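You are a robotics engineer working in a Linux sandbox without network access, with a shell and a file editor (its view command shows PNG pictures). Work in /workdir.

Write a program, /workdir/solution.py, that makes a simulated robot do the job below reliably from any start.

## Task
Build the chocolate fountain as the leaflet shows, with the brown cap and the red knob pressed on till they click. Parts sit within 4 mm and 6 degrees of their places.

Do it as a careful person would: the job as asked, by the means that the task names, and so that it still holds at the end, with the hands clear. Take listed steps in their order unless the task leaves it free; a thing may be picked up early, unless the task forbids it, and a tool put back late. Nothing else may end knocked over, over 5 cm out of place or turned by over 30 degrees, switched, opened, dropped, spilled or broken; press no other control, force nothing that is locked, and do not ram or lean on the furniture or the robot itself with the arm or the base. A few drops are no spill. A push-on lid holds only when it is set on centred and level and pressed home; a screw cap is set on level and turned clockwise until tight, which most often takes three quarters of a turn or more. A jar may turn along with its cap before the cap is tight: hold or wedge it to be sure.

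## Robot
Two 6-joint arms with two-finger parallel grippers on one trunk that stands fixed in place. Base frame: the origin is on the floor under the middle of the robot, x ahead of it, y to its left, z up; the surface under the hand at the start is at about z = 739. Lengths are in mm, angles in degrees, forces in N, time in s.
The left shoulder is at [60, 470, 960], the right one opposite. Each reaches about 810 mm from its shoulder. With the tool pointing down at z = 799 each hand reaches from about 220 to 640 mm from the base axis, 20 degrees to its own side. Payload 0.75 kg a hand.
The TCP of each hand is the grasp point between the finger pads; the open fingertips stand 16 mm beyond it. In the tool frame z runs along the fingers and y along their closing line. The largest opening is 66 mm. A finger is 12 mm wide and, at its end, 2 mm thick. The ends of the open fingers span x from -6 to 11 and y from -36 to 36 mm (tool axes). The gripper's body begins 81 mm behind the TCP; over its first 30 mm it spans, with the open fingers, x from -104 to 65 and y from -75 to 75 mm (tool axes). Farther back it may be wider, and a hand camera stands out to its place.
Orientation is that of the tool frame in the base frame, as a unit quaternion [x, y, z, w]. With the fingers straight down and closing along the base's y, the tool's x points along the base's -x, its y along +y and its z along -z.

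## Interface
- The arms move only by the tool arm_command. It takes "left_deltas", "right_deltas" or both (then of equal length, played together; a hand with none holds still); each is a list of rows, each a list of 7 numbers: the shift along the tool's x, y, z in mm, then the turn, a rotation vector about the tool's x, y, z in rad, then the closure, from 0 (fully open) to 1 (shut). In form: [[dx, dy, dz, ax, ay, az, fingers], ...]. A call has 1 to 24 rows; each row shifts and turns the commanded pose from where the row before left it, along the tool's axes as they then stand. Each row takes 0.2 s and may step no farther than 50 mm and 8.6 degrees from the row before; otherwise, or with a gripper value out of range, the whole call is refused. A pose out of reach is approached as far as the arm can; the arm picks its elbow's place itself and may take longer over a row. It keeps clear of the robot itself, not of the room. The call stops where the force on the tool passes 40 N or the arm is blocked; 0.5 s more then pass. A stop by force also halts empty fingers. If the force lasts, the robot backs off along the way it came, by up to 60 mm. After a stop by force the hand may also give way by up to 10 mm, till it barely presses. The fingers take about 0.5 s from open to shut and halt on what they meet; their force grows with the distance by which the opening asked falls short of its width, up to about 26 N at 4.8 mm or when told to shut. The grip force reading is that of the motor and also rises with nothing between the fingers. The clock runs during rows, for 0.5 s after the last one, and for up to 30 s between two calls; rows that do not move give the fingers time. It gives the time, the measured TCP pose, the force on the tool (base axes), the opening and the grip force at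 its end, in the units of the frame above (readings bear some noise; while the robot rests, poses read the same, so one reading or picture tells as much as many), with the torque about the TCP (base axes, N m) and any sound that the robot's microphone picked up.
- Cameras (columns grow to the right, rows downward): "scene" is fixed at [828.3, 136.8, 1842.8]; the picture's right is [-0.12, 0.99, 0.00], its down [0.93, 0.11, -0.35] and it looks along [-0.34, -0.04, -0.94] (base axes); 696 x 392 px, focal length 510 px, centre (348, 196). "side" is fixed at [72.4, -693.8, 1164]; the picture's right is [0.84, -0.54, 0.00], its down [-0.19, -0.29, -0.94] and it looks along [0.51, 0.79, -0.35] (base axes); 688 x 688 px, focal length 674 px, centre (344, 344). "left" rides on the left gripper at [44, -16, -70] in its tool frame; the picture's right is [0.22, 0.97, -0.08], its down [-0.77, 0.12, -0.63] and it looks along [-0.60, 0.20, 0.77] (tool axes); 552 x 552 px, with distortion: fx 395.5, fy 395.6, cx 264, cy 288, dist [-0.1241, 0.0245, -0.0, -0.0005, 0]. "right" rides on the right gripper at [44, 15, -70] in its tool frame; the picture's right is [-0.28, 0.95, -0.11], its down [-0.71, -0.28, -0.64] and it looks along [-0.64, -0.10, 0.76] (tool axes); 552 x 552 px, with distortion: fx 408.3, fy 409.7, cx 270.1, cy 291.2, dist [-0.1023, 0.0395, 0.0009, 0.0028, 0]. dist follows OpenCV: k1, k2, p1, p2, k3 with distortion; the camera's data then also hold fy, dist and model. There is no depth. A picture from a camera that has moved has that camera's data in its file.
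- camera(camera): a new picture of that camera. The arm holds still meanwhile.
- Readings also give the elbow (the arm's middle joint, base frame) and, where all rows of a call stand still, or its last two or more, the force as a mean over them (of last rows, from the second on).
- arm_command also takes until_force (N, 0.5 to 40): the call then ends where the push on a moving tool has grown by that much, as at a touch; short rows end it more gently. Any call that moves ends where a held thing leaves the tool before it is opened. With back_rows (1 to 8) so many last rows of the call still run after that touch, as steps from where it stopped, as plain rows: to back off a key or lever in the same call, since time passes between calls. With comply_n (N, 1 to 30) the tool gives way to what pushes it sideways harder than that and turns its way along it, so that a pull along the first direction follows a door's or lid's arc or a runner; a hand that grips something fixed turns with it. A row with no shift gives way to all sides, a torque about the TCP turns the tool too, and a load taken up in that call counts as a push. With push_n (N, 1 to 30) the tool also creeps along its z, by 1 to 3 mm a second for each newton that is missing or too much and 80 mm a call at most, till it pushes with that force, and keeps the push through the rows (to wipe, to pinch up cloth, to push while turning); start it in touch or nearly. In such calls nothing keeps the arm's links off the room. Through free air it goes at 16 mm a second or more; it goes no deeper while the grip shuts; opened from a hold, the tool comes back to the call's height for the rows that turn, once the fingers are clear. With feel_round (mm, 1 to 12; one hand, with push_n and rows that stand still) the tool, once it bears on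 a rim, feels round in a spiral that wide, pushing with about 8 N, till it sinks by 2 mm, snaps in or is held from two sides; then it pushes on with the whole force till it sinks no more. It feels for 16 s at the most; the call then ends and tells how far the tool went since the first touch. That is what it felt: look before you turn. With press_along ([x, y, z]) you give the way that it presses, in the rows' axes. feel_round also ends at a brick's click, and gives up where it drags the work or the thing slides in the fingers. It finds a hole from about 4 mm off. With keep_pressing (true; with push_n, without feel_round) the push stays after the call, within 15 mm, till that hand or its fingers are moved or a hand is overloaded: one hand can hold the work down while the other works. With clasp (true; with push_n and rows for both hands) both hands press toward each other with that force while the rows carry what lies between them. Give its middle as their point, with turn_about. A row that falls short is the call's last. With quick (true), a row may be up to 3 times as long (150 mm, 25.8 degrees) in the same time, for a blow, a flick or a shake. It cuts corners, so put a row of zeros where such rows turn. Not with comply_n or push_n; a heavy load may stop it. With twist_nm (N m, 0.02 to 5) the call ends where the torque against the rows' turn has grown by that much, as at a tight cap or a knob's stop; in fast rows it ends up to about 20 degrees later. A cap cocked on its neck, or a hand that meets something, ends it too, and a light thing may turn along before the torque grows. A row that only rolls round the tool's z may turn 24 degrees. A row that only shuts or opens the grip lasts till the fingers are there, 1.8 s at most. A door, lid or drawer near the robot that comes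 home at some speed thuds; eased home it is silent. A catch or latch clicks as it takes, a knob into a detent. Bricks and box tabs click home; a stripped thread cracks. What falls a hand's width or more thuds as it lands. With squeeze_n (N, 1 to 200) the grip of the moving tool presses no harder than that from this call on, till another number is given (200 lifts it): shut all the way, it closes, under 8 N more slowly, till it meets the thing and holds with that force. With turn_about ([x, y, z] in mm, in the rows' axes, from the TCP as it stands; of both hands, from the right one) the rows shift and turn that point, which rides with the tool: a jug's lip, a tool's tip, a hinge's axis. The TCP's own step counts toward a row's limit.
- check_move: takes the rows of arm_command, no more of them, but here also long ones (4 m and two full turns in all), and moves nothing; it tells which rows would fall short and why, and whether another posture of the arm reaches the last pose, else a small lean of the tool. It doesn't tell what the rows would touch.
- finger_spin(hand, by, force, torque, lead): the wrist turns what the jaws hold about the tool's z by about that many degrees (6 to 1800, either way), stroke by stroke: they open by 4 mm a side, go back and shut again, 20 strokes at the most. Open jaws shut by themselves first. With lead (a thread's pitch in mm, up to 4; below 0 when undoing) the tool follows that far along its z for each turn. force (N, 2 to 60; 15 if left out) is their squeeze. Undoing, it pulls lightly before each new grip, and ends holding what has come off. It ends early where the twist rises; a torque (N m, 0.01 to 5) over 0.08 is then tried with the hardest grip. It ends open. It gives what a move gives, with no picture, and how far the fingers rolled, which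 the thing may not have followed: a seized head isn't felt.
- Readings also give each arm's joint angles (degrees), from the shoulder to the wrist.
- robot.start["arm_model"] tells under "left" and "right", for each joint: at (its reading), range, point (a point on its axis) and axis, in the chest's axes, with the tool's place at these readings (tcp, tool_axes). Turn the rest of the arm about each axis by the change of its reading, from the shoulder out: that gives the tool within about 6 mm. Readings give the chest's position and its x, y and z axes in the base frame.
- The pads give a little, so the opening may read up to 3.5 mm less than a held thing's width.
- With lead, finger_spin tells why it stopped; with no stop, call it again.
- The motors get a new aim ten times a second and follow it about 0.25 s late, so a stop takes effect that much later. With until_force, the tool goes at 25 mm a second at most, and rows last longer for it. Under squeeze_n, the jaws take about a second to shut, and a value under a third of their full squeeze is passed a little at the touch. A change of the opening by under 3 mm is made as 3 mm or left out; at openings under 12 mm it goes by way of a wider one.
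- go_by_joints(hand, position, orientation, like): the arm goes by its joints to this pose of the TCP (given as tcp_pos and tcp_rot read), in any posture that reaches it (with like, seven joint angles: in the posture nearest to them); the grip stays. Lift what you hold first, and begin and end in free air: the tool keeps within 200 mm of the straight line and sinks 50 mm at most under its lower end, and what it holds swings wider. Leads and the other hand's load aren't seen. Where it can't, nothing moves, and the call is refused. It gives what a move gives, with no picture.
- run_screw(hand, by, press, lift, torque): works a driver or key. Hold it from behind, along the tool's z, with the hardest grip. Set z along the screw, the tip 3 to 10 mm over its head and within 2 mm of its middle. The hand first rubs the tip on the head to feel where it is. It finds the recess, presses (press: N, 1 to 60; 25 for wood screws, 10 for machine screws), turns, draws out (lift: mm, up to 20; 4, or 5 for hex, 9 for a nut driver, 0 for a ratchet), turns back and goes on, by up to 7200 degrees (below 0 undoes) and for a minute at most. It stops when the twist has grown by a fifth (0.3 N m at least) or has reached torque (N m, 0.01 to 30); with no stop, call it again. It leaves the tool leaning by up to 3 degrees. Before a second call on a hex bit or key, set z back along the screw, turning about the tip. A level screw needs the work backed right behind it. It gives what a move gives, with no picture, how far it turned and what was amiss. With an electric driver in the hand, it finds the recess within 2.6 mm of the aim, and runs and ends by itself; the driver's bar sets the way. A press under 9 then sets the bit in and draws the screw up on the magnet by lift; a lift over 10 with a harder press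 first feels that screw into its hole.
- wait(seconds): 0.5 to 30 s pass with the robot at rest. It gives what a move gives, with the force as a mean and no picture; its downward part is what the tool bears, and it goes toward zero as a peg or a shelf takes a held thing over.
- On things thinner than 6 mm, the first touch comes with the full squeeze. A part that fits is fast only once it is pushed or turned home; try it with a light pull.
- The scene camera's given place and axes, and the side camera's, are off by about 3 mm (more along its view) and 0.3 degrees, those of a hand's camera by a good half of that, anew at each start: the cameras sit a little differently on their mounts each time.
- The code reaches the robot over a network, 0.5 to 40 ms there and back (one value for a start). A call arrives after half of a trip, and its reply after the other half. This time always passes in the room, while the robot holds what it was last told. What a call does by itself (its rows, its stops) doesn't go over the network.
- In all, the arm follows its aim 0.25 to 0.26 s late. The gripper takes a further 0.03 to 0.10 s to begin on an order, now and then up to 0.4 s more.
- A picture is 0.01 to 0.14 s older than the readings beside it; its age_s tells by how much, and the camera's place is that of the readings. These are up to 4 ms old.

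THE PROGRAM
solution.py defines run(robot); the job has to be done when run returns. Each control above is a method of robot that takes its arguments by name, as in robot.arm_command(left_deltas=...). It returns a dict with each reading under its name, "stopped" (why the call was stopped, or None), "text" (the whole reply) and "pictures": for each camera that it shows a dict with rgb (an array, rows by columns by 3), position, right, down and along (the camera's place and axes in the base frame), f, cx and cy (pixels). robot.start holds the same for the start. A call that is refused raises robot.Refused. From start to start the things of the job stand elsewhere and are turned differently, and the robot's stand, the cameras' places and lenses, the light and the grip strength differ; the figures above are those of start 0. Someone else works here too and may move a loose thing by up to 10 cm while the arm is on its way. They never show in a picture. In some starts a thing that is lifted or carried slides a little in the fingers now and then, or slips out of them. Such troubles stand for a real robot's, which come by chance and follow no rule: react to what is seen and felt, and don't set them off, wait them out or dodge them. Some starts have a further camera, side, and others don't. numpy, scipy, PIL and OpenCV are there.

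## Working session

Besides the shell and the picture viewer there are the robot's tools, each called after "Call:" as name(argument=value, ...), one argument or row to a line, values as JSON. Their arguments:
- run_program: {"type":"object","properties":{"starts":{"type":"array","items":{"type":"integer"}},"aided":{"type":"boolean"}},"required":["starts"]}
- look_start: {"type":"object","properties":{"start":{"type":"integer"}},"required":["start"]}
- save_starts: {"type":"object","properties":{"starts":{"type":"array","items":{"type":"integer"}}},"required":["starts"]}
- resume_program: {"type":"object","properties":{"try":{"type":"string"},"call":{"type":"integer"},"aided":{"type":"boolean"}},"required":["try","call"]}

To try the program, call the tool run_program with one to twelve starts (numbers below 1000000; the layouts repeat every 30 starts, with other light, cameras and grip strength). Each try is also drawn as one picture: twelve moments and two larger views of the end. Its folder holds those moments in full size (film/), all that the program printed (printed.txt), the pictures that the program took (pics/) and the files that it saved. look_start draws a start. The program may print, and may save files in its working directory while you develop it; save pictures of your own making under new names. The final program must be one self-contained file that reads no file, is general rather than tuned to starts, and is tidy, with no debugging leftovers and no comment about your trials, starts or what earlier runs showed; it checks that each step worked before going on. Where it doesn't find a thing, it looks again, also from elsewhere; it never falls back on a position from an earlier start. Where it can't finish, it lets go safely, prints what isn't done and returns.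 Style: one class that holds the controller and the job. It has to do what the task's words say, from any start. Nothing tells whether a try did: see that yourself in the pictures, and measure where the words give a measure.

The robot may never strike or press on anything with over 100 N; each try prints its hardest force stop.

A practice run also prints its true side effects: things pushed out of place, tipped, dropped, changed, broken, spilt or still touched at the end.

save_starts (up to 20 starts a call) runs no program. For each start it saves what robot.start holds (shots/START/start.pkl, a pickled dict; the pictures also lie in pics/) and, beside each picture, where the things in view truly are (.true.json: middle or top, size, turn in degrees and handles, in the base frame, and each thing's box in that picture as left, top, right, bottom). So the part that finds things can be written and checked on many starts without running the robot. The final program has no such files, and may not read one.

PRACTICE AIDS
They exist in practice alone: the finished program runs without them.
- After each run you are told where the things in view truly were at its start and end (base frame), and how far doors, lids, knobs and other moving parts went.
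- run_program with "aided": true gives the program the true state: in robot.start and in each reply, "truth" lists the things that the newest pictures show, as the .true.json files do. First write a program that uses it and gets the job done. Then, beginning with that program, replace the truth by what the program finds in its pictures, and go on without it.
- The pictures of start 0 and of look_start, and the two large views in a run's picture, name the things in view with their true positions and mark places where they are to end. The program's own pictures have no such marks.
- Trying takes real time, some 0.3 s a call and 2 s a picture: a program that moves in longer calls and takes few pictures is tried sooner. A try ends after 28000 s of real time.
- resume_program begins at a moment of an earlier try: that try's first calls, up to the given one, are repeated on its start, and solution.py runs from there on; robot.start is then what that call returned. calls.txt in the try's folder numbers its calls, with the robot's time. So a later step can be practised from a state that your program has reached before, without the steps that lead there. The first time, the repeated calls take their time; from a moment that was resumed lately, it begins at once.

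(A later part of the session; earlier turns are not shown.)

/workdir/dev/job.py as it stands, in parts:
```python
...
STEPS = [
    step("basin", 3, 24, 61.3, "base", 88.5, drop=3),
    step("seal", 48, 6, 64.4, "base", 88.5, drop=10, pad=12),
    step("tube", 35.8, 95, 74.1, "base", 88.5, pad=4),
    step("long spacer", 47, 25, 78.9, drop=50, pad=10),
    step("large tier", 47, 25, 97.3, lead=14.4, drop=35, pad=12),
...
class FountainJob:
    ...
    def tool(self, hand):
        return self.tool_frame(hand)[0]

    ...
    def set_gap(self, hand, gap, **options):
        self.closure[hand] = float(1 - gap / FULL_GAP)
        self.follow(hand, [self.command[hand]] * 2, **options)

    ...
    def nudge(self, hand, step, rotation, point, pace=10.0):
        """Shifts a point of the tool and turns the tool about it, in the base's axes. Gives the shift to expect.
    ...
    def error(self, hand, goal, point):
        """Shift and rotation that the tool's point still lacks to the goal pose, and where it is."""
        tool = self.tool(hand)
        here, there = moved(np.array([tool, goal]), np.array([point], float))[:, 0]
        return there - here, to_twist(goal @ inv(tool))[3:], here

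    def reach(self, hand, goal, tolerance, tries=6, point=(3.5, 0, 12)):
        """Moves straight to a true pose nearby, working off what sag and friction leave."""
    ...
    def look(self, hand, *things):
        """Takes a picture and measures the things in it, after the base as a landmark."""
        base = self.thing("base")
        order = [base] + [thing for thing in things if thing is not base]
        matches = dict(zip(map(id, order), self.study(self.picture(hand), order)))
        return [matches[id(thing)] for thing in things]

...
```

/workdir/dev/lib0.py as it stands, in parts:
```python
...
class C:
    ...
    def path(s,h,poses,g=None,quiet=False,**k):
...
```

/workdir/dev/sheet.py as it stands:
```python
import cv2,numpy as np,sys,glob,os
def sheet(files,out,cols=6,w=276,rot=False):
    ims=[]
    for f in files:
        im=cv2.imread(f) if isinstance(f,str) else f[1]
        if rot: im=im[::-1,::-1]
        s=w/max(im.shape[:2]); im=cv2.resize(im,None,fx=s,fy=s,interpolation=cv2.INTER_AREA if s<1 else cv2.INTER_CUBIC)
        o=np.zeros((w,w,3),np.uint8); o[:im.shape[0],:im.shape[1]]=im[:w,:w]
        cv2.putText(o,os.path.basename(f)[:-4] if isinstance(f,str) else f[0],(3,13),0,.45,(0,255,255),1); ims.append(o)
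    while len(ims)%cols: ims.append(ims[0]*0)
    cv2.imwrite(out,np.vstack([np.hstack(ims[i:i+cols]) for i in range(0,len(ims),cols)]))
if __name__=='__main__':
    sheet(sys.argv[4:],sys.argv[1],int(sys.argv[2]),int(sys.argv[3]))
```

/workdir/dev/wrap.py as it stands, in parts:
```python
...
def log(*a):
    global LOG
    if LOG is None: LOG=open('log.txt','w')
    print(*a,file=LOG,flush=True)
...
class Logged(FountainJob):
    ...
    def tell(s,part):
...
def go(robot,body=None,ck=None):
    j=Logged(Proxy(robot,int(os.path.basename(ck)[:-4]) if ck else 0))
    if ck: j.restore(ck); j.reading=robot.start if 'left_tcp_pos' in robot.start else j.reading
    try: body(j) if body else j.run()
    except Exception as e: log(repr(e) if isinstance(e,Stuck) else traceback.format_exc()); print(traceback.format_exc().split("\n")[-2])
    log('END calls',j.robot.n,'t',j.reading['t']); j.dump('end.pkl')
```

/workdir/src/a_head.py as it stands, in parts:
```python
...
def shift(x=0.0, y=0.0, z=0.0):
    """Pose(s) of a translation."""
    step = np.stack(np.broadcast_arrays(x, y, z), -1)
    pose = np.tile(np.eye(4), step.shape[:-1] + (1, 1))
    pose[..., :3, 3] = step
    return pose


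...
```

```bash
cd /workdir; cat src/b_see.py
```

```text
class FountainJob:
    """The controller and the job."""

    def __init__(self, robot):
        self.robot = robot
        self.reading = robot.start
        self.things = []
        self.state = np.r_[np.zeros(48), 739.0, 1.0]
        self.cov = np.diag(np.r_[ARM_ERROR, ARM_ERROR, 8.0, 0.03] ** 2)
        self.last_look = {hand: self.joints(hand) for hand in HANDS}
        self.command = {hand: self.read_pose(hand) for hand in HANDS}
        self.play = {hand: np.zeros(6) for hand in HANDS}
        self.closure = dict.fromkeys(HANDS, 0.0)
        self.mounts = {}
        self.parts = []
        self.clicks = 0

    # ---------------------------------------------------------------- kinematics

    def joints(self, hand, reading=None):
        angles = np.array((reading or self.reading)[hand + "_joint angles"])
        return np.delete(angles, 2) * np.where([1, 0, 0, 1, 0, 1], -SIDE[hand], 1)

    def read_pose(self, hand, reading=None):
        reading = reading or self.reading
        pose = shift(*reading[hand + "_tcp_pos"])
        pose[:3, :3] = Rotation.from_quat(reading[hand + "_tcp_rot"]).as_matrix()
        return pose

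    @staticmethod
    def chain(hand, q):
        """Frames of the six joints and of the tool for joint angles q."""
        q = np.moveaxis(q, -1, 0)
        frames = [shift(*SHOULDER[hand]) @ turn(Z, q[0])]
        for link in (turn(Y, q[1] + ELBOW_OFFSET), shift(z=UPPER_ARM) @ turn(Y, q[2] - ELBOW_OFFSET),
                     shift(z=FOREARM) @ turn(Z, q[3]), turn(Y, q[4]), turn(Z, q[5]), shift(z=WRIST_TO_TCP)):
            frames.append(frames[-1] @ link)
        return frames

    def foot_error(self, hand):
        return shift(*SHOULDER[hand]) @ from_twist(self.state[FOOT[hand]]) @ shift(*-SHOULDER[hand])

    def true_chain(self, hand, q):
        foot = self.foot_error(hand)
        return [foot @ frame for frame in self.chain(hand, q + self.state[JOINTS[hand]] / DEG)]

    def likeness(self, hand, q):
        """How much of the posture's own error at the last picture still holds at q."""
        return np.exp(-(norm(q - self.last_look[hand]) / 20) ** 2)

    def tool_frame(self, hand, reading=None):
        """True pose of the tool, and its twist for a change in each of the filter's states."""
        q = self.joints(hand, reading)
        frames = self.true_chain(hand, q)
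        rounding = inv(self.chain(hand, q)[-1]) @ self.read_pose(hand, reading)
        pose = frames[-1] @ rounding @ from_twist(self.state[WOBBLE[hand]] * self.likeness(hand, q))
        basis = np.zeros((6, len(self.cov)))
        basis[:, JOINTS[hand]] = np.transpose([adjoint(frame)[:, 3 + axis]
                                               for frame, axis in zip(frames, (Z, Y, Y, Z, Y, Z))])
        basis[:, FOOT[hand]] = adjoint(shift(*SHOULDER[hand]))
        basis[:, WOBBLE[hand]] = adjoint(pose)
        return pose, basis

    def tool(self, hand):
        return self.tool_frame(hand)[0]

    # -------------------------------------------------------------------- filter

    @property
    def scale(self):
        return self.state[SCALE]

    @property
    def table(self):
        return self.state[TABLE]

    def carrier_frame(self, carrier):
        """Frame of what bears a thing: a hand, another thing, or the table (None)."""
        if carrier in HANDS:
            return self.tool_frame(carrier)
        if carrier:
            return self.thing_frame(carrier)
        basis = np.zeros((6, len(self.cov)))
        basis[Z, TABLE] = 1
        return shift(z=self.table), basis

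    def thing_frame(self, thing):
        pose, basis = self.carrier_frame(thing.carrier)
        pose = pose @ thing.local
        basis[:, thing.slot] = adjoint(pose)
        return pose, basis

    def pose(self, thing):
        return self.carrier_frame(thing.carrier)[0] @ thing.local

    @staticmethod
    def new_thing(kind, local, pieces=None):
        """A thing on the table that the filter doesn't hold yet."""
        pieces = pieces or SHAPES[kind]
        points = np.vstack([piece.edges.reshape(-1, 3) if piece.profile is None else
                            np.vstack([np.insert(piece.profile * (sign, 1), 1, 0, 1) + piece.at for sign in (-1, 1)])
                            for piece in pieces])
        middle = (points.min(0) + points.max(0)) / 2
        return Record(kind=kind, pieces=pieces, carrier=None, local=local, slot=None, middle=middle,
                      bound=norm(points - middle, axis=1).max(), radius=norm(points[:, :2], axis=1).max(),
                      height=points[:, Z].max(), score=0.0)

    def adopt(self, thing, spread):
        thing.slot = slice(len(self.cov), len(self.cov) + 6)
        self.cov = np.pad(self.cov, (0, 6))
        self.things.append(thing)
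        self.loosen(thing, spread)

    def attach(self, thing, carrier, pose, spread):
        """From now on the thing rides on the carrier, at about this pose."""
        thing.carrier = carrier
        thing.local = inv(self.carrier_frame(carrier)[0]) @ pose
        self.cov[thing.slot, :] = self.cov[:, thing.slot] = 0
        self.loosen(thing, spread)

    def loosen(self, thing, spread):
        """Allows for a move of (sideways, upward, tilt, spin) in the thing's own axes."""
        side, up, tilt, spin = spread
        self.cov[thing.slot, thing.slot] += np.diag([side, side, up, tilt * DEG, tilt * DEG, spin * DEG]) ** 2

    def change_posture(self, hand, q):
        kept, slot = self.likeness(hand, q), WOBBLE[hand]
        self.state[slot] *= kept
        self.cov[slot, :] *= kept
        self.cov[:, slot] *= kept
        self.cov[slot, slot] += (1 - kept ** 2) * np.diag(WOBBLE_ERROR ** 2)
        self.last_look[hand] = q

    def correct(self, link, information, pull):
        """Kalman update by a measurement of link @ state, given in information form."""
        cross = self.cov @ link.T
        gain = cross @ inv(np.eye(len(link)) + information @ link @ cross)
        step = gain @ pull
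        self.cov -= gain @ information @ cross.T
        self.cov = (self.cov + self.cov.T) / 2
        self.state += step[:FIRST_THING]
        for thing in self.things:
            thing.local = thing.local @ from_twist(step[thing.slot])

    # ------------------------------------------------------------------ pictures

    def make_view(self, camera, picture, reading):
        """A picture with its edges and, for eight directions, the distance to the nearest one."""
        given = shift(*picture["position"])
        given[:3, :3] = Rotation.from_matrix(np.c_[picture["right"], picture["down"], picture["along"]]).as_matrix()
        rgb = np.asarray(picture["rgb"], np.float32)
        opponent = np.array([[1, 1, 1], [0.9, -0.9, 0], [0.45, 0.45, -0.9]], np.float32) * 8
        tone = cv2.GaussianBlur(np.sqrt(rgb + 10) @ opponent.T, (0, 0), 0.7)
        dx, dy = (cv2.Sobel(tone, cv2.CV_32F, *order) / 8 for order in ((1, 0), (0, 1)))
        strength = np.sqrt((dx ** 2 + dy ** 2).sum(2))
        grain = max(0.45, float(np.percentile(strength, 40)))
        edges = cv2.Canny((dx * 64).astype(np.int16), (dy * 64).astype(np.int16),
                          64 * 2.2 * grain, 64 * 3.5 * grain, L2gradient=True) > 0
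        angle = np.arctan2(2 * (dx * dy).sum(2), (dx ** 2 - dy ** 2).sum(2)) / 2
        gaps = []
        for k in range(8):
            alike = edges & (np.abs(np.cos(angle - k * np.pi / 8)) > np.cos(20 * DEG))
            gap = cv2.distanceTransform((~alike).astype(np.uint8), cv2.DIST_L2, 3)
            gaps.append(np.minimum(gap * 4, 255).astype(np.uint8))
        view = Record(camera=camera, reading=reading, given=given, rgb=rgb.astype(np.uint8), tone=tone, grain=grain,
                      gaps=np.array(gaps), edge_pixels=np.argwhere(edges)[:, ::-1].astype(float),
                      edge_angles=angle[edges], edge_strength=strength[edges], size=np.array(edges.shape[::-1]),
                      focal=np.array([picture["f"], picture.get("fy", picture["f"])]),
                      centre=np.array([picture["cx"], picture["cy"]]) - 0.5,
                      dist=np.array(picture.get("dist", np.zeros(5)), float))
        self.place_view(view)
        return view

    def place_view(self, view):
        """Sets the camera's true pose from the filter's present state."""
        view.pose, view.basis = view.given, np.zeros((6, len(self.cov)))
        if view.camera in HANDS:
            mount = MOUNT[view.camera]
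            tool, view.basis = self.tool_frame(view.camera, view.reading)
            view.pose = (tool @ inv(self.read_pose(view.camera, view.reading)) @ view.given
                         @ from_twist(self.state[mount]))
            view.basis[:, mount] = adjoint(view.pose)

    @staticmethod
    def pixels(view, points):
        """Pixels of points given in the camera's frame."""
        depth = np.maximum(points[..., Z], 1)
        u, v = points[..., X] / depth, points[..., Y] / depth
        k1, k2, p1, p2, k3 = view.dist
        r2 = np.minimum(u * u + v * v, 1.6)
        radial = 1 + r2 * (k1 + r2 * (k2 + r2 * k3)) + 2 * np.clip(p1 * v + p2 * u, -0.1, 0.1)
        return np.stack([u * radial + p2 * r2, v * radial + p1 * r2], -1) * view.focal + view.centre

    @staticmethod
    def rays(view, pixels):
        matrix = np.r_[np.c_[np.diag(view.focal), view.centre], [[0, 0, 1]]]
        flat = cv2.undistortPoints(pixels[:, None], matrix, view.dist)[:, 0]
        return np.c_[flat, np.ones(len(flat))] @ view.pose[:3, :3].T

    @staticmethod
    def in_frame(view, pixels):
        return ((pixels > 3) & (pixels < view.size - 4)).all(-1)

    @staticmethod
    def piece_outline(piece, eye, step):
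        """Points and tangents on the creases and silhouettes of a piece, as seen from the eye."""
        points, tangents = [], []

        def add_line(start, end):
            count = max(1, int(norm(end - start) / step))
            points.append(start + np.outer((np.arange(count) + 0.5) / count, end - start))
            tangents.append(np.tile(unit(end - start), (count, 1)))

        if piece.profile is None:
            for edge in piece.edges:
                add_line(*edge)
            return np.vstack(points), np.vstack(tangents)
        if piece.pitch:
            (radius, low), (_, high), rise = *piece.profile[1:3], piece.pitch / (2 * np.pi)
            angles = np.arange(low / rise, high / rise, step / radius)
            cos, sin = radius * np.cos(angles), radius * np.sin(angles)
            return np.c_[cos, sin, rise * angles], unit(np.c_[-sin, cos, rise + 0 * angles])
        profile, eye = piece.profile, eye - piece.at
        normals = unit(np.diff(profile, axis=0))[:, ::-1] * (1, -1)
        swing = normals[:, 0] * np.hypot(*eye[:2])
        facing = normals[:, 1] * (eye[Z] - profile[:-1, 1]) - normals[:, 0] * profile[:-1, 0]
        bearing, closed = np.arctan2(eye[Y], eye[X]), (profile[0] == profile[-1]).all()
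        for i, (radius, height) in enumerate(profile[:-1]):
            if abs(facing[i]) < abs(swing[i]):
                for angle in bearing + np.array([-1, 1]) * np.arccos(-facing[i] / swing[i]):
                    add_line(*profile[i:i + 2, [0, 0, 1]] * (np.cos(angle), np.sin(angle), 1))
            count = max(12, int(2 * np.pi * radius / step)) if radius else 0
            angles = np.arange(count) * 2 * np.pi / max(count, 1)
            before, after = (swing[k] * np.cos(angles) + facing[k] > 0 for k in (i - 1, i))
            if i == 0 and not closed:
                shown = after & piece.solid
            else:
                shown = before | after if normals[i] @ normals[i - 1] < 0.745 else before != after
            cos, sin = np.cos(angles[shown] + bearing), np.sin(angles[shown] + bearing)
            points.append(np.stack([radius * cos, radius * sin, height + 0 * cos], 1))
            tangents.append(np.stack([-sin, cos, 0 * cos], 1))
        return np.vstack(points) + piece.at, np.vstack(tangents)

    @staticmethod
    def piece_hides(piece, points, eye):
        """Which of the points lie behind the piece."""
        length = norm(eye - points, axis=1, keepdims=True)
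        ray = (eye - points) / length
        with np.errstate(divide="ignore", invalid="ignore"):
            if piece.profile is None:
                slope = ray @ piece.planes[:, :3].T
                reach = -(points @ piece.planes[:, :3].T + piece.planes[:, 3] + 0.1) / slope
                entry = np.where(slope < 0, reach, -np.inf).max(1)
                return (entry > 0) & (entry < np.where(slope > 0, reach, length).min(1))
            points = points - piece.at
            (r, z), (dr, dz) = piece.profile[:-1].T, np.diff(piece.profile, axis=0).T
            dz = np.where(dz == 0, 1e-3, dz)
            radius, flare = r + dr / dz * (points[:, 2:] - z), dr / dz * ray[:, 2:]
            a = (ray[:, :2] ** 2).sum(1, keepdims=True) - flare ** 2
            b = (points[:, :2] * ray[:, :2]).sum(1, keepdims=True) - radius * flare
            c = (points[:, :2] ** 2).sum(1, keepdims=True) - radius ** 2
            reach = (-b + np.array([-1, 1])[:, None, None] * np.sqrt(b * b - a * c)) / a
            share = (points[:, 2:] + reach * ray[:, 2:] - z) / dz
            crossed = (share >= 0) & (share <= 1)
            hidden = (crossed & (reach > 0.4) & (reach < length)).any((0, 2))
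        if piece.pitch:
            ends = np.maximum([np.where(crossed, reach, 1e3).min((0, 2)), np.where(crossed, reach, 0).max((0, 2))], 0.4)
            x, y, z = np.moveaxis(points + ends[..., None] * ray, -1, 0)
            winding = np.floor(z / piece.pitch - np.unwrap(np.arctan2(y, x), axis=0) / (2 * np.pi))
            hidden &= winding[0] != winding[1]
        return hidden

    @staticmethod
    def finger_poses(gap):
        return [np.diag([1, sign, 1, 1]) @ shift(y=gap / 2) for sign in (-1, 1)]

    def screens(self, view):
        """All that may hide something in this view, with its pose in the camera's frame."""
        to_camera, sized = inv(view.pose), np.diag([self.scale] * 3 + [1])
        screens = [Record(thing=thing, pose=to_camera @ self.pose(thing) @ sized, pieces=thing.pieces,
                          middle=thing.middle, bound=thing.bound) for thing in self.things]
        for hand in HANDS:
            tool = to_camera @ self.tool_frame(hand, view.reading)[0]
            screens += [Record(thing=None, pose=tool @ finger, pieces=FINGER, middle=np.array([0, 10, -35]), bound=60)
                        for finger in self.finger_poses(view.reading[hand + "_finger_gap"] - 1)]
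            if hand != view.camera:
                screens.append(Record(thing=None, pose=tool, pieces=PALM, middle=np.array([-20, 0, -125]), bound=110))
        for screen in screens:
            screen.inverse = inv(screen.pose)
        return screens

    def unhidden(self, points, screens, but=None):
        """Which of the points, given in the camera's frame, no screen hides."""
        shown = np.ones(len(points), bool)
        sight = unit(points)
        for screen in screens:
            if but is not None and screen.thing is but:
                continue
            middle = moved(screen.pose, screen.middle[None])[0]
            along = np.maximum(sight @ middle, 0)
            near = shown & (middle @ middle - along ** 2 < (screen.bound * 1.05) ** 2)
            if near.any():
                local = moved(screen.inverse, points[near])
                shown[near] = ~np.any([self.piece_hides(piece, local, screen.inverse[:3, 3])
                                       for piece in screen.pieces], axis=0)
        return shown

    def outline(self, view, thing, relative, screens, spacing=4.0):
        """The visible outline of a thing whose pose in the camera's frame is relative, or None."""
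        middle = moved(relative, thing.middle[None] * self.scale)[0]
        distance = norm(middle)
        if distance > thing.bound and np.arccos(middle[Z] / distance) - np.arcsin(thing.bound / distance) > 0.85:
            return None
        eye = inv(relative)[:3, 3] / self.scale
        step = max(spacing * distance / view.focal[0], thing.bound / 25)
        points, tangents = map(np.vstack, zip(*[self.piece_outline(piece, eye, step) for piece in thing.pieces]))
        own = ~np.any([self.piece_hides(piece, points, eye) for piece in thing.pieces], axis=0)
        points, tangents = points[own] * self.scale, tangents[own]
        seen = moved(relative, points)
        shown = self.in_frame(view, self.pixels(view, seen))
        shown[shown] = self.unhidden(seen[shown], screens, thing)
        if shown.sum() < 8:
            return None
        return Record(points=points[shown], tangents=tangents[shown], share=shown.mean(),
                      mm_per_px=distance / view.focal[0])

    def draw(self, view, outline, relative):
        """Pixels and normals of an outline, and the pixels' flow with the thing's twist and scale."""
        seen = moved(relative, outline.points)
        pixels = self.pixels(view, seen)
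        slope = np.swapaxes(self.pixels(view, seen[:, None] + 0.01 * relative[:3, :3].T) - pixels[:, None], 1, 2) * 100
        normals = unit((slope @ outline.tangents[..., None])[:, ::-1, 0] * (-1, 1))
        flow = np.concatenate([slope, np.cross(outline.points[:, None], slope),
                               slope @ outline.points[..., None] / self.scale], 2)
        return pixels, normals, flow

    @staticmethod
    def edge_fit(view, pixels, normals, tolerance):
        """For each pixel, from 0 to 1, how near an edge with that normal lies."""
        direction = np.rint(np.arctan2(normals[..., Y], normals[..., X]) * 8 / np.pi).astype(int) % 8
        column, row = np.moveaxis(np.clip(pixels + 0.5, 0, view.size - 1).astype(int), -1, 0)
        return np.exp(-0.5 * (np.arange(256) / 4 / tolerance) ** 2)[view.gaps[direction, row, column]]

    @staticmethod
    def edge_peaks(view, pixels, normals, reach):
        """Offsets and weights of the edges that cross each normal within reach."""
        offsets = np.arange(-reach - 1, reach + 2)
        line = pixels[:, None] + offsets[:, None] * normals[:, None]
        aside = normals[:, None, ::-1] * (-1.3, 1.3)
        tones = np.mean([cv2.remap(view.tone, (line + k * aside).astype(np.float32), None, cv2.INTER_LINEAR,
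                                   borderMode=cv2.BORDER_REPLICATE) for k in (-1, 0, 1)], axis=0)
        slope = norm(np.diff(tones, axis=1), axis=2)
        before, here, after = slope[:, :-2], slope[:, 1:-1], slope[:, 2:]
        peak = (here > before) & (here >= after)
        fraction = 0.5 * (before - after) / np.minimum(before - 2 * here + after, -1e-6)
        return (offsets[1:-2] + 0.5 + np.where(peak, fraction, 0),
                peak * np.clip((here / view.grain - 1.8) / 4, 0, 1))

    def rough_twists(self, view, outline, relative, prior):
        """A few twists within the prior that lay the outline near edges."""
        pixels, normals, flow = (array[::len(array) // 120 + 1] for array in self.draw(view, outline, relative))
        values, vectors = np.linalg.eigh(prior)
        root = vectors * np.sqrt(np.maximum(values, 0))
        flow = flow @ root
        spread = np.sqrt((flow ** 2).sum() / len(flow) / 2)
        if spread < 1.5:
            return np.zeros((1, 7)), spread
        random = np.random.default_rng(0)
        best, width = np.zeros((1, 7)), 1.3
        while True:
            tries = np.repeat(best, 2400 // len(best), 0)
            tries = np.vstack([best, tries + width * random.normal(size=tries.shape)])
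            flows = (tries @ flow.reshape(-1, 7).T).reshape(len(tries), -1, 2)
            tolerance = max(1.2, width * spread / 9)
            merit = self.edge_fit(view, pixels + flows, normals, tolerance).mean(1) - 0.004 * (tries ** 2).sum(1)
            kept = []
            for i in np.argsort(-merit)[:150]:
                if len(kept) < 8 and all(np.abs(flows[i] - flows[k]).mean() > 1.2 * tolerance for k in kept):
                    kept.append(i)
            best, width = tries[kept], width / 2
            if width * spread < 2.5:
                return best[:3] @ root.T, spread

    def refine(self, view, outline, relative, prior, twist):
        """Draws the outline onto the edges, beginning at the given twist and change of scale."""
        noise = 0.4 + 0.08 / outline.mm_per_px
        worth = min(1.0, 20 * np.sqrt(outline.share) / len(outline.points))
        rows = np.arange(len(outline.points))
        for tolerances in ((3.0, 2.3, 1.8), (1.5, 1.2, 1.2)):
            sized = Record(points=outline.points * (1 + twist[6] / self.scale), tangents=outline.tangents)
            pixels, normals, flow = self.draw(view, sized, relative @ from_twist(twist))
            slope = (normals[:, None] @ flow)[:, 0]
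            offsets, weights = self.edge_peaks(view, pixels, normals, 6)
            offsets = offsets + (slope @ twist)[:, None]
            for tolerance in tolerances:
                tolerance = np.hypot(tolerance, 0.2 / outline.mm_per_px)
                fits = weights * np.exp(-0.5 * ((offsets - (slope @ twist)[:, None]) / tolerance) ** 2)
                chosen = fits.argmax(1)
                weighted = slope.T * fits[rows, chosen] * worth / noise ** 2
                information, pull = weighted @ slope, weighted @ offsets[rows, chosen]
                strain = np.linalg.solve(np.eye(7) + information @ prior, pull)
                twist = prior @ strain
        return Record(twist=twist, information=information, pull=pull, score=fits[rows, chosen].mean(),
                      surprise=twist @ strain, share=outline.share)

    def measure(self, view, thing, screens):
        """Matches one thing in one view and, if it fits, corrects the filter. None if out of sight."""
        self.place_view(view)
        pose, basis = self.thing_frame(thing)
        relative = inv(view.pose) @ pose
        outline = self.outline(view, thing, relative, screens)
        if outline is None or outline.share < 0.12:
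            return None
        link = np.vstack([adjoint(inv(pose)) @ (basis - view.basis), np.eye(1, len(self.cov), SCALE)])
        prior = link @ self.cov @ link.T
        twists, spread = self.rough_twists(view, outline, relative, prior)
        if spread > 3 and outline.share < 0.3 and len(outline.points) < 60:
            return None
        matches = []
        for twist in twists:
            if twist.any():
                twist = self.refine(view, outline, relative, prior, twist).twist
                outline = self.outline(view, thing, relative @ from_twist(twist), screens) or outline
            matches.append(self.refine(view, outline, relative, prior, twist))
        match = max(matches, key=lambda match: match.score - 0.004 * match.surprise)
        match.spread = spread
        match.good = match.score > (0.5 if spread > 3 else 0.42) and match.surprise < 30
        if match.good:
            self.correct(link, match.information, match.pull)
        return match

    def study(self, view, things):
        """Measures the things in a hand's view, in the given order."""
        self.change_posture(view.camera, self.joints(view.camera, view.reading))
        self.place_view(view)
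        screens, matches = self.screens(view), []
        for thing in things:
            matches.append(self.measure(view, thing, screens))
            if matches[-1] and matches[-1].good and matches[-1].spread > 3:
                self.place_view(view)
                screens = self.screens(view)
        return matches

    def calibrate_mount(self, view):
        """Corrects the camera's place on its hand by the silhouette of the open fingers."""
        hand = view.camera
        corners = np.array([moved(finger, FINGER_SILHOUETTE)
                            for finger in self.finger_poses(view.reading[hand + "_finger_gap"])])
        edges = np.stack([corners[:, :-1], corners[:, 1:]], 2).reshape(-1, 2, 3)
        points = np.linspace(edges[:, 0], edges[:, 1], 22)[1:-1].reshape(-1, 3)
        tangents = np.tile(unit(edges[:, 1] - edges[:, 0]), (20, 1))
        self.place_view(view)
        tool, basis = self.tool_frame(hand, view.reading)
        relative = inv(view.pose) @ tool
        shown = self.in_frame(view, self.pixels(view, moved(relative, points)))
        outline = Record(points=points[shown], tangents=tangents[shown], share=0.01, mm_per_px=0.2)
        link = np.pad(adjoint(inv(tool)) @ (basis - view.basis), ((0, 1), (0, 0)))
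        prior = link @ self.cov @ link.T
        match = max((self.refine(view, outline, relative, prior, twist)
                     for twist in self.rough_twists(view, outline, relative, prior)[0]), key=lambda match: match.score)
        if match.score > 0.7:
            self.correct(link, match.information, match.pull)
        return match.score > 0.7
```

```bash
cd /workdir; cat src/c_find.py; cat dev/off.py | head -60
```

```text
    # ------------------------------------------------------------ finding things

    def prepare(self, views):
        """Lays each view's edges out on level planes, and notes which cells of the table it shows."""
        cells = np.stack(np.meshgrid(*(np.arange(5, 2 * n, 10) for n in GRID_SHAPE), [20], indexing="ij"), -1)
        cells = cells[:, :, 0] + np.r_[GRID_CORNER, self.table]
        for view in views:
            self.place_view(view)
            view.screens = self.screens(view)
            along = np.c_[-np.sin(view.edge_angles), np.cos(view.edge_angles)]
            rays, beside = self.rays(view, view.edge_pixels), self.rays(view, view.edge_pixels + along)
            fingers = [screen for screen in view.screens if screen.thing is None]
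            kept = (unit(rays)[:, Z] < -0.3) & self.unhidden(rays @ view.pose[:3, :3] * 130, fingers)
            view.slopes = rays[kept, :2] / -rays[kept, 2:]
            view.steps = beside[kept, :2] / -beside[kept, 2:] - view.slopes
            view.weights = norm(view.steps, axis=1) * np.minimum(1, view.edge_strength[kept] / (5 * view.grain))
            seen = moved(inv(view.pose), cells.reshape(-1, 3))
            shown = self.in_frame(view, self.pixels(view, seen))
            shown[shown] = self.unhidden(seen[shown], view.screens)
            view.cover = shown.reshape(cells.shape[:2]).astype(np.float32)

    def propose(self, kind, views, count, blur=1.0):
        """Places on the table that the edges' votes for the thing's circles favour."""
        votes = np.zeros(np.prod(GRID_SHAPE))
        for view, (radius, height) in product(views, np.array(LOOKS[kind].circles) * self.scale):
            drop = view.pose[Z, 3] - self.table - height
            edges, along = view.pose[:2, 3] + view.slopes * drop, unit(view.steps)
            for sign, slide in product((-1, 1), LOOKS[kind].slides):
                centres = edges + along[:, ::-1] * (sign, -sign) * radius + along * slide
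                cells = np.rint((centres - GRID_CORNER) / 2).astype(int)
                inside = ((cells >= 0) & (cells < GRID_SHAPE)).all(1)
                np.add.at(votes, np.ravel_multi_index(cells[inside].T, GRID_SHAPE),
                          view.weights[inside] * drop / radius)
        cover = cv2.resize(sum(view.cover for view in views), GRID_SHAPE[::-1])
        votes = votes.reshape(GRID_SHAPE)
        votes = (cv2.GaussianBlur(votes, (0, 0), blur) - cv2.GaussianBlur(votes, (0, 0), 4 * blur))
        votes *= (cover > 0.3) / (cover + 1.5)
        peaks = np.argwhere((votes == cv2.dilate(votes, np.ones((7, 7)))) & (votes > 0))
        places = peaks[np.argsort(-votes[tuple(peaks.T)])] * 2.0 + GRID_CORNER
        for thing in self.things:
            if thing.carrier is None:
                columns = shift(*places.T[..., None], self.table + np.arange(3, 30, 4))[..., :3, 3]
                places = places[self.distance(thing, moved(inv(self.pose(thing)), columns)).min(1) > 6]
        return places[:count]

    def fit_on_table(self, thing, views, reach=4.0, tolerance=1.2):
        """Slides a thing to where its outline fits all views best, and scores it."""
        slides = np.array(list(product(np.linspace(-reach, reach, 9), repeat=2)))
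        pose = self.pose(thing)
        total, weight = np.full(len(slides), 0.1), 0.5
        for view in views:
            relative = inv(view.pose) @ pose
            outline = self.outline(view, thing, relative, view.screens)
            if outline:
                pixels, normals, flow = self.draw(view, outline, relative)
                flows = np.moveaxis(flow[..., :3] @ (slides @ pose[:2, :3]).T, -1, 0)
                total += outline.share * self.edge_fit(view, pixels + flows, normals, tolerance).mean(1)
                weight += outline.share
        thing.local = shift(*slides[total.argmax()]) @ thing.local
        thing.score = total.max() / weight
        return thing.score

    def colour(self, thing, views):
        """Brightness and redness of a thing against the table round it."""
        profile = thing.pieces[0].profile
        spots = np.array([(26, thing.height)]) if profile is None else (profile[1:] + profile[:-1]) / 2
        circle = turn(Z, np.arange(0, 360, 15))
        ratios = []
        for view in views:
            relative = inv(view.pose) @ self.pose(thing)
            own = moved(circle, np.insert(spots, 1, 0, 1)).reshape(-1, 3)
            own = own[~self.piece_hides(thing.pieces[0], own, inv(relative)[:3, 3] / self.scale)]
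            middle = moved(self.pose(thing), thing.middle[None])[0]
            around = circle[:, :3, X] * (thing.bound + 12) + (*middle[:2], self.table)
            colours = []
            for seen in (moved(relative, own * self.scale), moved(inv(view.pose), around)):
                pixels = self.pixels(view, seen)
                column, row = np.rint(pixels[self.in_frame(view, pixels) & self.unhidden(seen, view.screens)]).T
                if len(row) > 10:
                    colours.append(np.median(view.rgb[row.astype(int), column.astype(int)], axis=0) + 4.0)
            if len(colours) == 2:
                ratios.append(colours[0] / colours[1])
        if not ratios:
            return np.full(2, np.nan)
        red, green, blue = np.median(ratios, axis=0)
        return np.array([(red + green + blue) / 3, 2 * red / (green + blue)])

    def candidates(self, kind, views, count):
        """Upright things of this kind that the views may show, with their scores."""
        looks, found = LOOKS[kind], []
        for place in self.propose(kind, views, count, 2.0 if looks.yaws else 1.0):
            things = [self.new_thing(kind, shift(*place) @ turn(Z, yaw) @ shift(*-np.array(looks.centre)))
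                      for yaw in looks.yaws or [0]]
            found.append(max(things, key=lambda thing: self.fit_on_table(thing, views, 6.0, 2.5)))
            self.fit_on_table(found[-1], views, 2.0, 2.5 if looks.yaws else 1.2)
        return found

    def find_leaflet(self, views):
        """The leaflet with its stand, as a wedge behind the plane that its print lies in; or None."""
        sift, features, points = cv2.SIFT_create(800), [], [np.empty((0, 3))]
        for view in views:
            keys, codes = sift.detectAndCompute(cv2.cvtColor(view.rgb, cv2.COLOR_RGB2GRAY), None)
            if len(keys) > 10:
                features.append((view.pose[:3, 3], unit(self.rays(view, np.array([key.pt for key in keys]))), codes))
        for (eye, rays, codes), (other_eye, other_rays, other_codes) in combinations(features, 2):
            baseline = other_eye - eye
            if 60 < norm(baseline) < 330:
                pairs = [(best.queryIdx, best.trainIdx) for best, second in
                         cv2.BFMatcher().knnMatch(codes, other_codes, k=2) if best.distance < 0.8 * second.distance]
                first, second = np.array(pairs, int).reshape(-1, 2).T
                across = np.cross(rays[first], other_rays[second])
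                depth = (np.cross(baseline, other_rays[second]) * across).sum(1) / (across ** 2).sum(1)
                met = (np.abs(unit(across) @ baseline) < 2) & (depth > 100) & (depth < 800)
                points.append((eye - (0, 0, self.table) + depth[:, None] * rays[first])[met])
        points = np.vstack(points)
        points = points[points[:, Z] > 15]
        if len(points) < 150:
            return None
        triples = points[np.random.default_rng(0).integers(len(points), size=(3, 400))]
        normals = unit(np.cross(triples[1] - triples[0], triples[2] - triples[0]))
        on_plane = (np.abs(points @ normals.T - (triples[0] * normals).sum(1)) < 3) & (np.abs(normals[:, X]) > 0.5)
        points = points[on_plane[:, on_plane.sum(0).argmax()]]
        if len(points) < 100:
            return None
        normal = np.linalg.svd(points - points.mean(0), full_matrices=False)[2][2]
        frame = turn(Z, np.arctan(normal[Y] / normal[X]) / DEG)
        slope = np.tan(np.arcsin(abs(normal[Z])))
        x, y, z = moved(inv(frame), points).T
        dense = np.sort(y[(np.abs(y - y[:, None]) < 15).sum(1) > 8])
        sheet = max(np.split(dense, np.flatnonzero(np.diff(dense) > 90) + 1), key=len)
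        if len(sheet) < 60:
            return None
        right, left = np.percentile(sheet, (0.3, 99.7)) + (-22, 28)
        sides, height = (right - left, 0), max(0.68 * (left - right), np.percentile(z, 99) + 30)
        wedge = convex(*product((0, 300), sides, (0,)), *product((slope * height, 220), sides, (height,)))
        return self.new_thing("leaflet", frame @ shift(np.median(x - slope * z), left), [wedge])

    def find(self, kind, views):
        """The best candidate of this kind on a place that no other thing takes, or None."""
        found = []
        others = [(thing, inv(self.pose(thing))) for thing in self.things]
        for thing in self.candidates(kind, views, 16):
            if thing.score < 0.45:
                continue
            inside = (turn(Z, np.arange(0, 360, 15))[:, None, :3, X] * np.linspace(0, thing.radius - 4, 20)[:, None])
            inside = moved(self.pose(thing), np.vstack([inside.reshape(-1, 3) + (0, 0, z) for z in (3, 8, 20)]))
            if all(self.distance(other, moved(inverse, inside)).min() > 0.5 for other, inverse in others):
                colour, (low, high) = self.colour(thing, views), LOOKS[kind].colour.T
                thing.score -= np.nan_to_num(np.abs(colour - np.clip(colour, low, high)).sum(), nan=0.2)
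                found.append(thing)
        return max((thing for thing in found if thing.score > 0.45), key=lambda thing: thing.score, default=None)

    def thing(self, kind):
        return next(thing for thing in self.things if thing.kind == kind)

    def picture(self, camera):
        return self.make_view(camera, self.robot.camera(camera=camera)["pictures"][camera], self.reading)

    def study_all(self, views):
        for view in views:
            self.study(view, [thing for thing in self.things if thing.kind in LOOKS])
        self.prepare(views)

    def find_base(self, overviews, views):
        """Takes as the base the first candidate that the hands' views bear out."""
        state, cov = self.state, self.cov
        for source in overviews + views:
            self.state, self.cov, self.things = state, cov, []
            self.prepare([source])
            base = max(self.candidates("base", [source], 4), key=lambda thing: thing.score, default=None)
            if base is None or base.score < 0.4:
                continue
            self.state = state.copy()
            for spread in ((15, 0, 0, 3), (8, 0, 0, 2)):
                self.cov, self.things, matches = cov.copy(), [], []
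                self.adopt(base, spread)
                self.prepare(views)
                outlines = [self.outline(view, base, inv(view.pose) @ self.pose(base), view.screens) for view in views]
                for i in np.argsort([-outline.share if outline else 0 for outline in outlines]):
                    matches += filter(None, self.study(views[i], [base]))
            if len(matches) > 2 and np.mean([match.score for match in matches]) > 0.55:
                return
        raise Stuck("the base is not to be seen")

    def map_table(self, overviews, views):
        """Finds every thing of the job, and calibrates the arms on them. Gives the kinds not found."""
        for view in views[::3]:
            self.calibrate_mount(view)
        self.find_base(overviews, views)
        self.prepare(views)
        missing = []
        for kind in list(LOOKS)[1:]:
            for _ in range(max(1, sum(entry.kind == kind for entry in STEPS))):
                thing = self.find(kind, views)
                if thing:
                    self.adopt(thing, (4, 0, 0, 4 * (kind == "block")))
                else:
                    missing.append(kind)
            if kind == "knob":
                self.study_all(views)
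                leaflet = self.find_leaflet(views)
                if leaflet:
                    self.adopt(leaflet, (0, 0, 0, 0))
                else:
                    missing.append("leaflet")
        self.study_all(views)
        return missing

    def find_spin(self, thing, views):
        """Turns the auger about its axis till its flight fits the views."""
        merits, spins = np.zeros(24), turn(Z, np.arange(24) * 15)
        for view in views:
            self.place_view(view)
            screens = self.screens(view)
            for i, relative in enumerate(inv(view.pose) @ self.pose(thing) @ spins):
                outline = self.outline(view, thing, relative, screens)
                if outline:
                    merits[i] += self.edge_fit(view, *self.draw(view, outline, relative)[:2], 2.0).sum()
        thing.local = thing.local @ spins[merits.argmax()]

    def survey(self):
        """Looks over the whole table, if need be a second time from other places."""
        for hand in HANDS:
            self.mounts[hand] = inv(self.read_pose(hand)) @ self.picture(hand).given
        for hand in sorted(HANDS, key=lambda hand: -SIDE[hand] * self.tool(hand)[Y, 3]):
            self.park(hand)
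        overviews = [self.picture(camera) for camera in ("scene", "side") if camera in self.robot.start["pictures"]]
        views, state, cov = [], self.state, self.cov
        for ahead, aside in ((0, 0), (45, 60)):
            for hand in HANDS:
                for x, y, tilt in SURVEY:
                    self.travel(hand, self.overhead(hand, x + ahead, y + aside, tilt + ahead / 5))
                    views.append(self.picture(hand))
            self.state, self.cov, self.things = state.copy(), cov.copy(), []
            try:
                missing = self.map_table(overviews, views)
            except Stuck:
                self.state, self.cov, self.things, missing = state, cov, [], ["base"]
            if not missing:
                break
        else:
            raise Stuck("not found: " + ", ".join(missing))
        auger = self.new_thing("auger", self.thing("block").local @ shift(z=6))
        self.find_spin(auger, views)
        self.adopt(auger, (1, 0.3, 1, 10))
        free = list(self.things)
        for entry in STEPS:
            self.parts.append(free.pop([thing.kind for thing in free].index(entry.kind)))
import sys,pickle,time,glob; sys.path.insert(0,'/workdir/dev')
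from job import *
from sheet import sheet
np.set_printoptions(suppress=True,precision=2,linewidth=220)
NAME={'fountain base':'base','fountain basin':'basin','shaft seal':'seal','tower tube':'tube','tower crown':'crown','white auger':'auger','auger guide':'guide','skewer cup':'cup','auger cap':'cap','switch knob':'knob'}
STARTS=[0,1,2,5,9,12,16,21,26,28]
def load(s):
    V,T,_=pickle.load(open(f'/workdir/runs/010_start{s}/views.pkl','rb'))
    st=pickle.load(open(f'/workdir/shots/{s}/start.pkl','rb'))
    j=FountainJob(Record(start=st)); views=[j.make_view(*v) for v in V]
    for t in T: t['kind']=NAME.get(t['name'],t['name'])
    return j,views,T
def overlay(j,v,z=1,things=None,fingers=True):
    j.place_view(v); S=j.screens(v)
    im=cv2.resize((255*(v.rgb[:,:,::-1]/255.)**.7).astype(np.uint8),None,fx=z,fy=z,interpolation=cv2.INTER_CUBIC)
    dot=lambda p,c: cv2.circle(im,tuple((((p+.5)*z-.5)*16).astype(int)),14,c,-1,cv2.LINE_AA,4)
    for t in things or j.things:
        rel=inv(v.pose)@j.pose(t); o=j.outline(v,t,rel,S)
        if o:
            p,n,_=j.draw(v,o,rel); off,w=j.edge_peaks(v,p,n,3); f=(w*np.exp(-.5*(off/1.3)**2)).max(1)
            for a,b in zip(p,f): dot(a,(0,255,0) if b>.4 else (255,0,255))
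    if fingers:
      for s in S:
        if s.thing is None:
            for pc in s.pieces:
                for a,b in pc.edges:
                    P=moved(s.pose,np.linspace(a,b,25)); u=j.pixels(v,P)
                    for p in u[j.in_frame(v,u)]: dot(p,(255,200,0))
    return im
def calib(s):
    j,views,T=load(s); H=[v for v in views if v.camera in HANDS]
    ok=[j.calibrate_mount(v) for v in H[::3]]
    b=j.new_thing('base',shift(*T[0]['centre'][:2])@turn(Z,T[0]['yaw'])); j.adopt(b,(6,0,0,2))
    for v in H: j.study(v,[b])
    for t in T[1:]:
        if t['kind']!='auger': j.adopt(j.new_thing(t['kind'],shift(*t['centre'][:2])),(4,0,0,0))
    for v in H: j.study(v,j.things)
    for v in views: j.place_view(v)
    print(s,sum(ok),j.state[12:15],j.state[36:39],j.table.round(1),T[0]['foot_top_z'][0],round(sum(sum(t['size']) for t in T)/2947.3,4),j.scale.round(4))
    return j,views,T
def rect(j,v,F,a0,a1,b0,b1,k=1,st=50):
    A,B=np.meshgrid(np.arange(a0,a1,1/k),np.arange(b0,b1,1/k)); u=j.pixels(v,moved(inv(v.pose)@F,np.c_[A.ravel(),B.ravel(),0*A.ravel()])).reshape(*A.shape,2).astype(np.float32)
    im=cv2.remap(v.rgb[:,:,::-1].copy(),u,None,cv2.INTER_CUBIC); o=im.copy()
    if not st: return im
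    for a in range(a0,a1,st): cv2.line(o,(int((a-a0)*k),0),(int((a-a0)*k),1999),(0,160,0) if a else (0,0,255)); cv2.putText(im,str(a),(int((a-a0)*k),30),0,.4,(255,0,0))
    for z in range(b0,b1,st): cv2.line(o,(0,int((z-b0)*k)),(1999,int((z-b0)*k)),(0,160,0) if z else (0,0,255)); cv2.putText(im,str(z),(0,int((z-b0)*k)),0,.4,(255,0,0))
    return cv2.addWeighted(im,.7,o,.3,0)
def state(f):
    class U(pickle.Unpickler):
        def persistent_load(_,k): return SHAPES[k]
    j=FountainJob.__new__(FountainJob); j.__dict__.update(U(open(f,'rb')).load()); return j
def moment(run,n):
    """filter state after look n, and that view"""
    d=glob.glob('/workdir/runs/*%s'%run.replace(':','_start'))[0]; j=state(f'{d}/ov/{n:03d}.pkl')
    if hasattr(j,'pic'): cam,p=j.pic; p=dict(p,rgb=cv2.imdecode(p['rgb'],1))
    else:
        import json
        k=sorted(glob.glob(d+'/ov/*.pkl')).index(f'{d}/ov/{n:03d}.pkl')-len(glob.glob(d+'/ov/*.pkl')); f=sorted(glob.glob(d+'/pics/*.png'))[k]
        p=json.load(open(f[:-3]+'json')); p['rgb']=cv2.imread(f)[:,:,::-1]; cam=f.split('_')[-1][:-4]
    return j,j.make_view(cam,p,j.reading)
```

```bash
cd /workdir; cat > solution.py <<'E'
import sys; sys.path.insert(0,'/workdir/dev')
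from wrap import *
def body(j):
    hand='left'; part=j.parts[1]; site=STEPS[1]
    seat=j.seat(site); T=j.tool(hand)
    tip=min(((-2,0,16),(9.3,0,16)),key=lambda p:(T[:3,:3]@p)[2]); log('tip',tip)
    j.set_gap(hand,37)
    R=T.copy(); R[:3,3]=0
    at=lambda z: shift(*seat)@shift(z=z)@R@shift(*-np.array(tip))
    j.reach(hand,at(45),2,point=tip); j.look(hand,part)
    j.reach(hand,at(36),1,point=tip)
    for i in range(22):
        step,rot,here=j.error(hand,at(0),tip)
        j.nudge(hand,np.r_[0.7*step[:2],-3],0.5*rot,here,1.5)
        step,rot,here=j.error(hand,at(0),tip)
        log('PRESS',i,step,np.array(j.reading[hand+'_force']))
        if i%2: j.look('right',part); j.tell(part)
        if j.reading['stopped'] or j.reading[hand+'_force'][2]>33: break
    j.reach(hand,at(60),5,point=tip); j.look('right',part); j.tell(part)
def run(robot): go(robot,body,'/workdir/runs/019_start2/ck/141.pkl')
E
```

```text
(no output)
```

Call:
resume_program(
  try="019_start2",
  call=141,
  aided=true,
)

```text
start 2: the program ran to its end; ended at 222 s after 43 calls; force stops 0; side effects: none; picture: runs/020_start2/film.png
truly, at the start (base frame, mm): fountain base middle [463.0, -12.0, 788.0], turned -180.0 degrees; fountain basin middle [417.0, 218.0, 761.0], turned -169.0 degrees; shaft seal middle [278.0, 436.0, 749.0], turned 39.0 degrees; tower tube middle [573.0, 245.0, 809.0], turned 10.0 degrees; long spacer middle [409.0, 426.0, 761.0], turned -147.0 degrees; large tier middle [456.0, -260.0, 758.0], turned -110.0 degrees; short spacer middle [588.0, 442.0, 756.0], turned -38.0 degrees; medium tier middle [391.0, -410.0, 758.0], turned 159.0 degrees; short spacer middle [665.0, 243.0, 756.0], turned -117.0 degrees; small tier middle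 [667.0, -382.0, 758.0], turned -42.0 degrees; tower crown middle [690.0, -492.0, 757.0], turned 53.0 degrees; white auger middle [559.0, 159.0, 834.0], turned 103.0 degrees; auger guide middle [290.0, -114.0, 759.0], turned -15.0 degrees; skewer cup middle [597.0, -217.0, 778.0], turned 22.0 degrees; auger cap middle [315.0, 9.0, 754.0], turned -1.0 degrees; switch knob middle [309.0, -172.0, 752.0], turned 27.0 degrees
truly, at the end (base frame, mm): fountain base middle [463.0, -13.0, 788.0], turned -180.0 degrees; fountain basin middle [509.0, -12.0, 822.0], turned 114.0 degrees; shaft seal middle [508.0, -12.0, 814.0], turned 116.0 degrees; tower tube middle [573.0, 245.0, 809.0], turned 10.0 degrees; long spacer middle [409.0, 426.0, 761.0], turned -147.0 degrees; large tier middle [456.0, -260.0, 758.0], turned -110.0 degrees; short spacer middle [588.0, 442.0, 756.0], turned -38.0 degrees; medium tier middle [391.0, -410.0, 758.0], turned 159.0 degrees; short spacer middle [665.0, 243.0, 756.0], turned -117.0 degrees; small tier middle [667.0, -382.0, 758.0], turned -42.0 degrees; tower crown middle [690.0, -492.0, 757.0], turned 53.0 degrees; white auger middle [559.0, 159.0, 834.0], turned 103.0 degrees; auger guide middle [290.0, -114.0, 759.0], turned -15.0 degrees; skewer cup middle [597.0, -217.0, 778.0], turned 22.0 degrees; auger cap middle [315.0, 9.0, 754.0], turned -1.0 degrees; switch knob middle [309.0, -172.0, 752.0], turned 27.0 degrees
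```

```bash
cd /workdir; grep -E "tip|PRESS|TRUE|stopped|click" runs/020_start2/log.txt | cut -c1-150
```

```text
tip (9.3, 0, 16)
PRESS 0 [ -0.9   1.3 -33.7] [-1.9  1.2  0.3]
PRESS 1 [ -1.8   0.6 -34.1] [-1.3  3.6  1.5]
  TRUE seal [-0.5 -1.  84.8] tilt 4 yaw 9 est [ 1.3  1.4 73. ] tilt 6.1
PRESS 2 [ -0.9   1.  -30.6] [ 0.9 -0.9  2.1]
PRESS 3 [ -0.    0.4 -29.6] [-2.9  2.1  4.1]
  TRUE seal [-0.5 -1.  84.8] tilt 4 yaw 9 est [ 1.2  1.3 73.2] tilt 6.2
PRESS 4 [ -0.5   0.6 -29.3] [-3.1  2.8  7.2]
PRESS 5 [ -0.4   0.5 -29.2] [-5.9  6.2  6.1]
  TRUE seal [ 0.5 -1.  84.8] tilt 4 yaw 9 est [ 1.1  1.3 73.2] tilt 6.5
PRESS 6 [ -0.5   0.6 -29.1] [-6.1  6.7  8.5]
PRESS 7 [ -1.3   1.  -28.6] [-7.6  8.7  9.7]
  TRUE seal [ 0.5 -1.  83.8] tilt 6 yaw 9 est [ 1.2  1.4 73.1] tilt 6.8
PRESS 8 [ -2.1   2.1 -28.1] [ 2.  -1.2 10. ]
PRESS 9 [ -2.    1.7 -26.4] [ 1.  -0.9  9.5]
  TRUE seal [ 0.5 -0.  81.7] tilt 14 yaw 8 est [ 1.2  1.5 73.1] tilt 6.8
PRESS 10 [ -0.8   0.2 -23.1] [-0.1  0.6  8.6]
PRESS 11 [ -0.5   0.1 -19.7] [ 1.  -2.1  8.2]
  TRUE seal [-0.5  1.  74.7] tilt 3 yaw 9 est [ 1.   1.1 73.4] tilt 6.2
PRESS 12 [ -0.8   0.4 -17.8] [-1.6  1.6  8.4]
PRESS 13 [ -1.3   0.6 -16.8] [ 3.5 -1.8 12.3]
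  TRUE seal [-0.5  1.  72.7] tilt 10 yaw 8 est [ 1.   1.1 73.4] tilt 6.2
PRESS 14 [ -1.1   0.4 -16.6] [-1.   2.   9.6]
PRESS 15 [ -1.3   0.5 -16.3] [-2.6  2.7 12.8]
  TRUE seal [-0.5  1.  71.7] tilt 10 yaw 8 est [ 1.   1.1 73.4] tilt 6.2
PRESS 16 [ -1.1   0.5 -16. ] [ 0.9 -0.8 14.2]
PRESS 17 [ -1.2   0.4 -15.8] [-1.2  3.6 15.6]
  TRUE seal [-0.6  1.  71.7] tilt 10 yaw 8 est [ 1.   1.1 73.5] tilt 6.2
PRESS 18 [ -1.3   0.7 -15.7] [-1.   2.4 17.7]
PRESS 19 [ -1.2   0.7 -15.4] [-1.6  4.2 17.5]
  TRUE seal [-0.6  1.  71.7] tilt 10 yaw 8 est [ 1.   1.1 73.5] tilt 6.2
PRESS 20 [ -0.5  -0.2 -10.1] [ 3.4 -2.5 17.8]
PRESS 21 [ -0.4  -0.2 -10. ] [-1.2  3.7 17.8]
  TRUE seal [-0.6  1.  65.6] tilt 0 yaw 8 est [ 1.   1.1 73.5] tilt 6.1
  TRUE seal [-0.6  1.  65.6] tilt 0 yaw 8 est [ 1.   1.1 73.5] tilt 6.1
```

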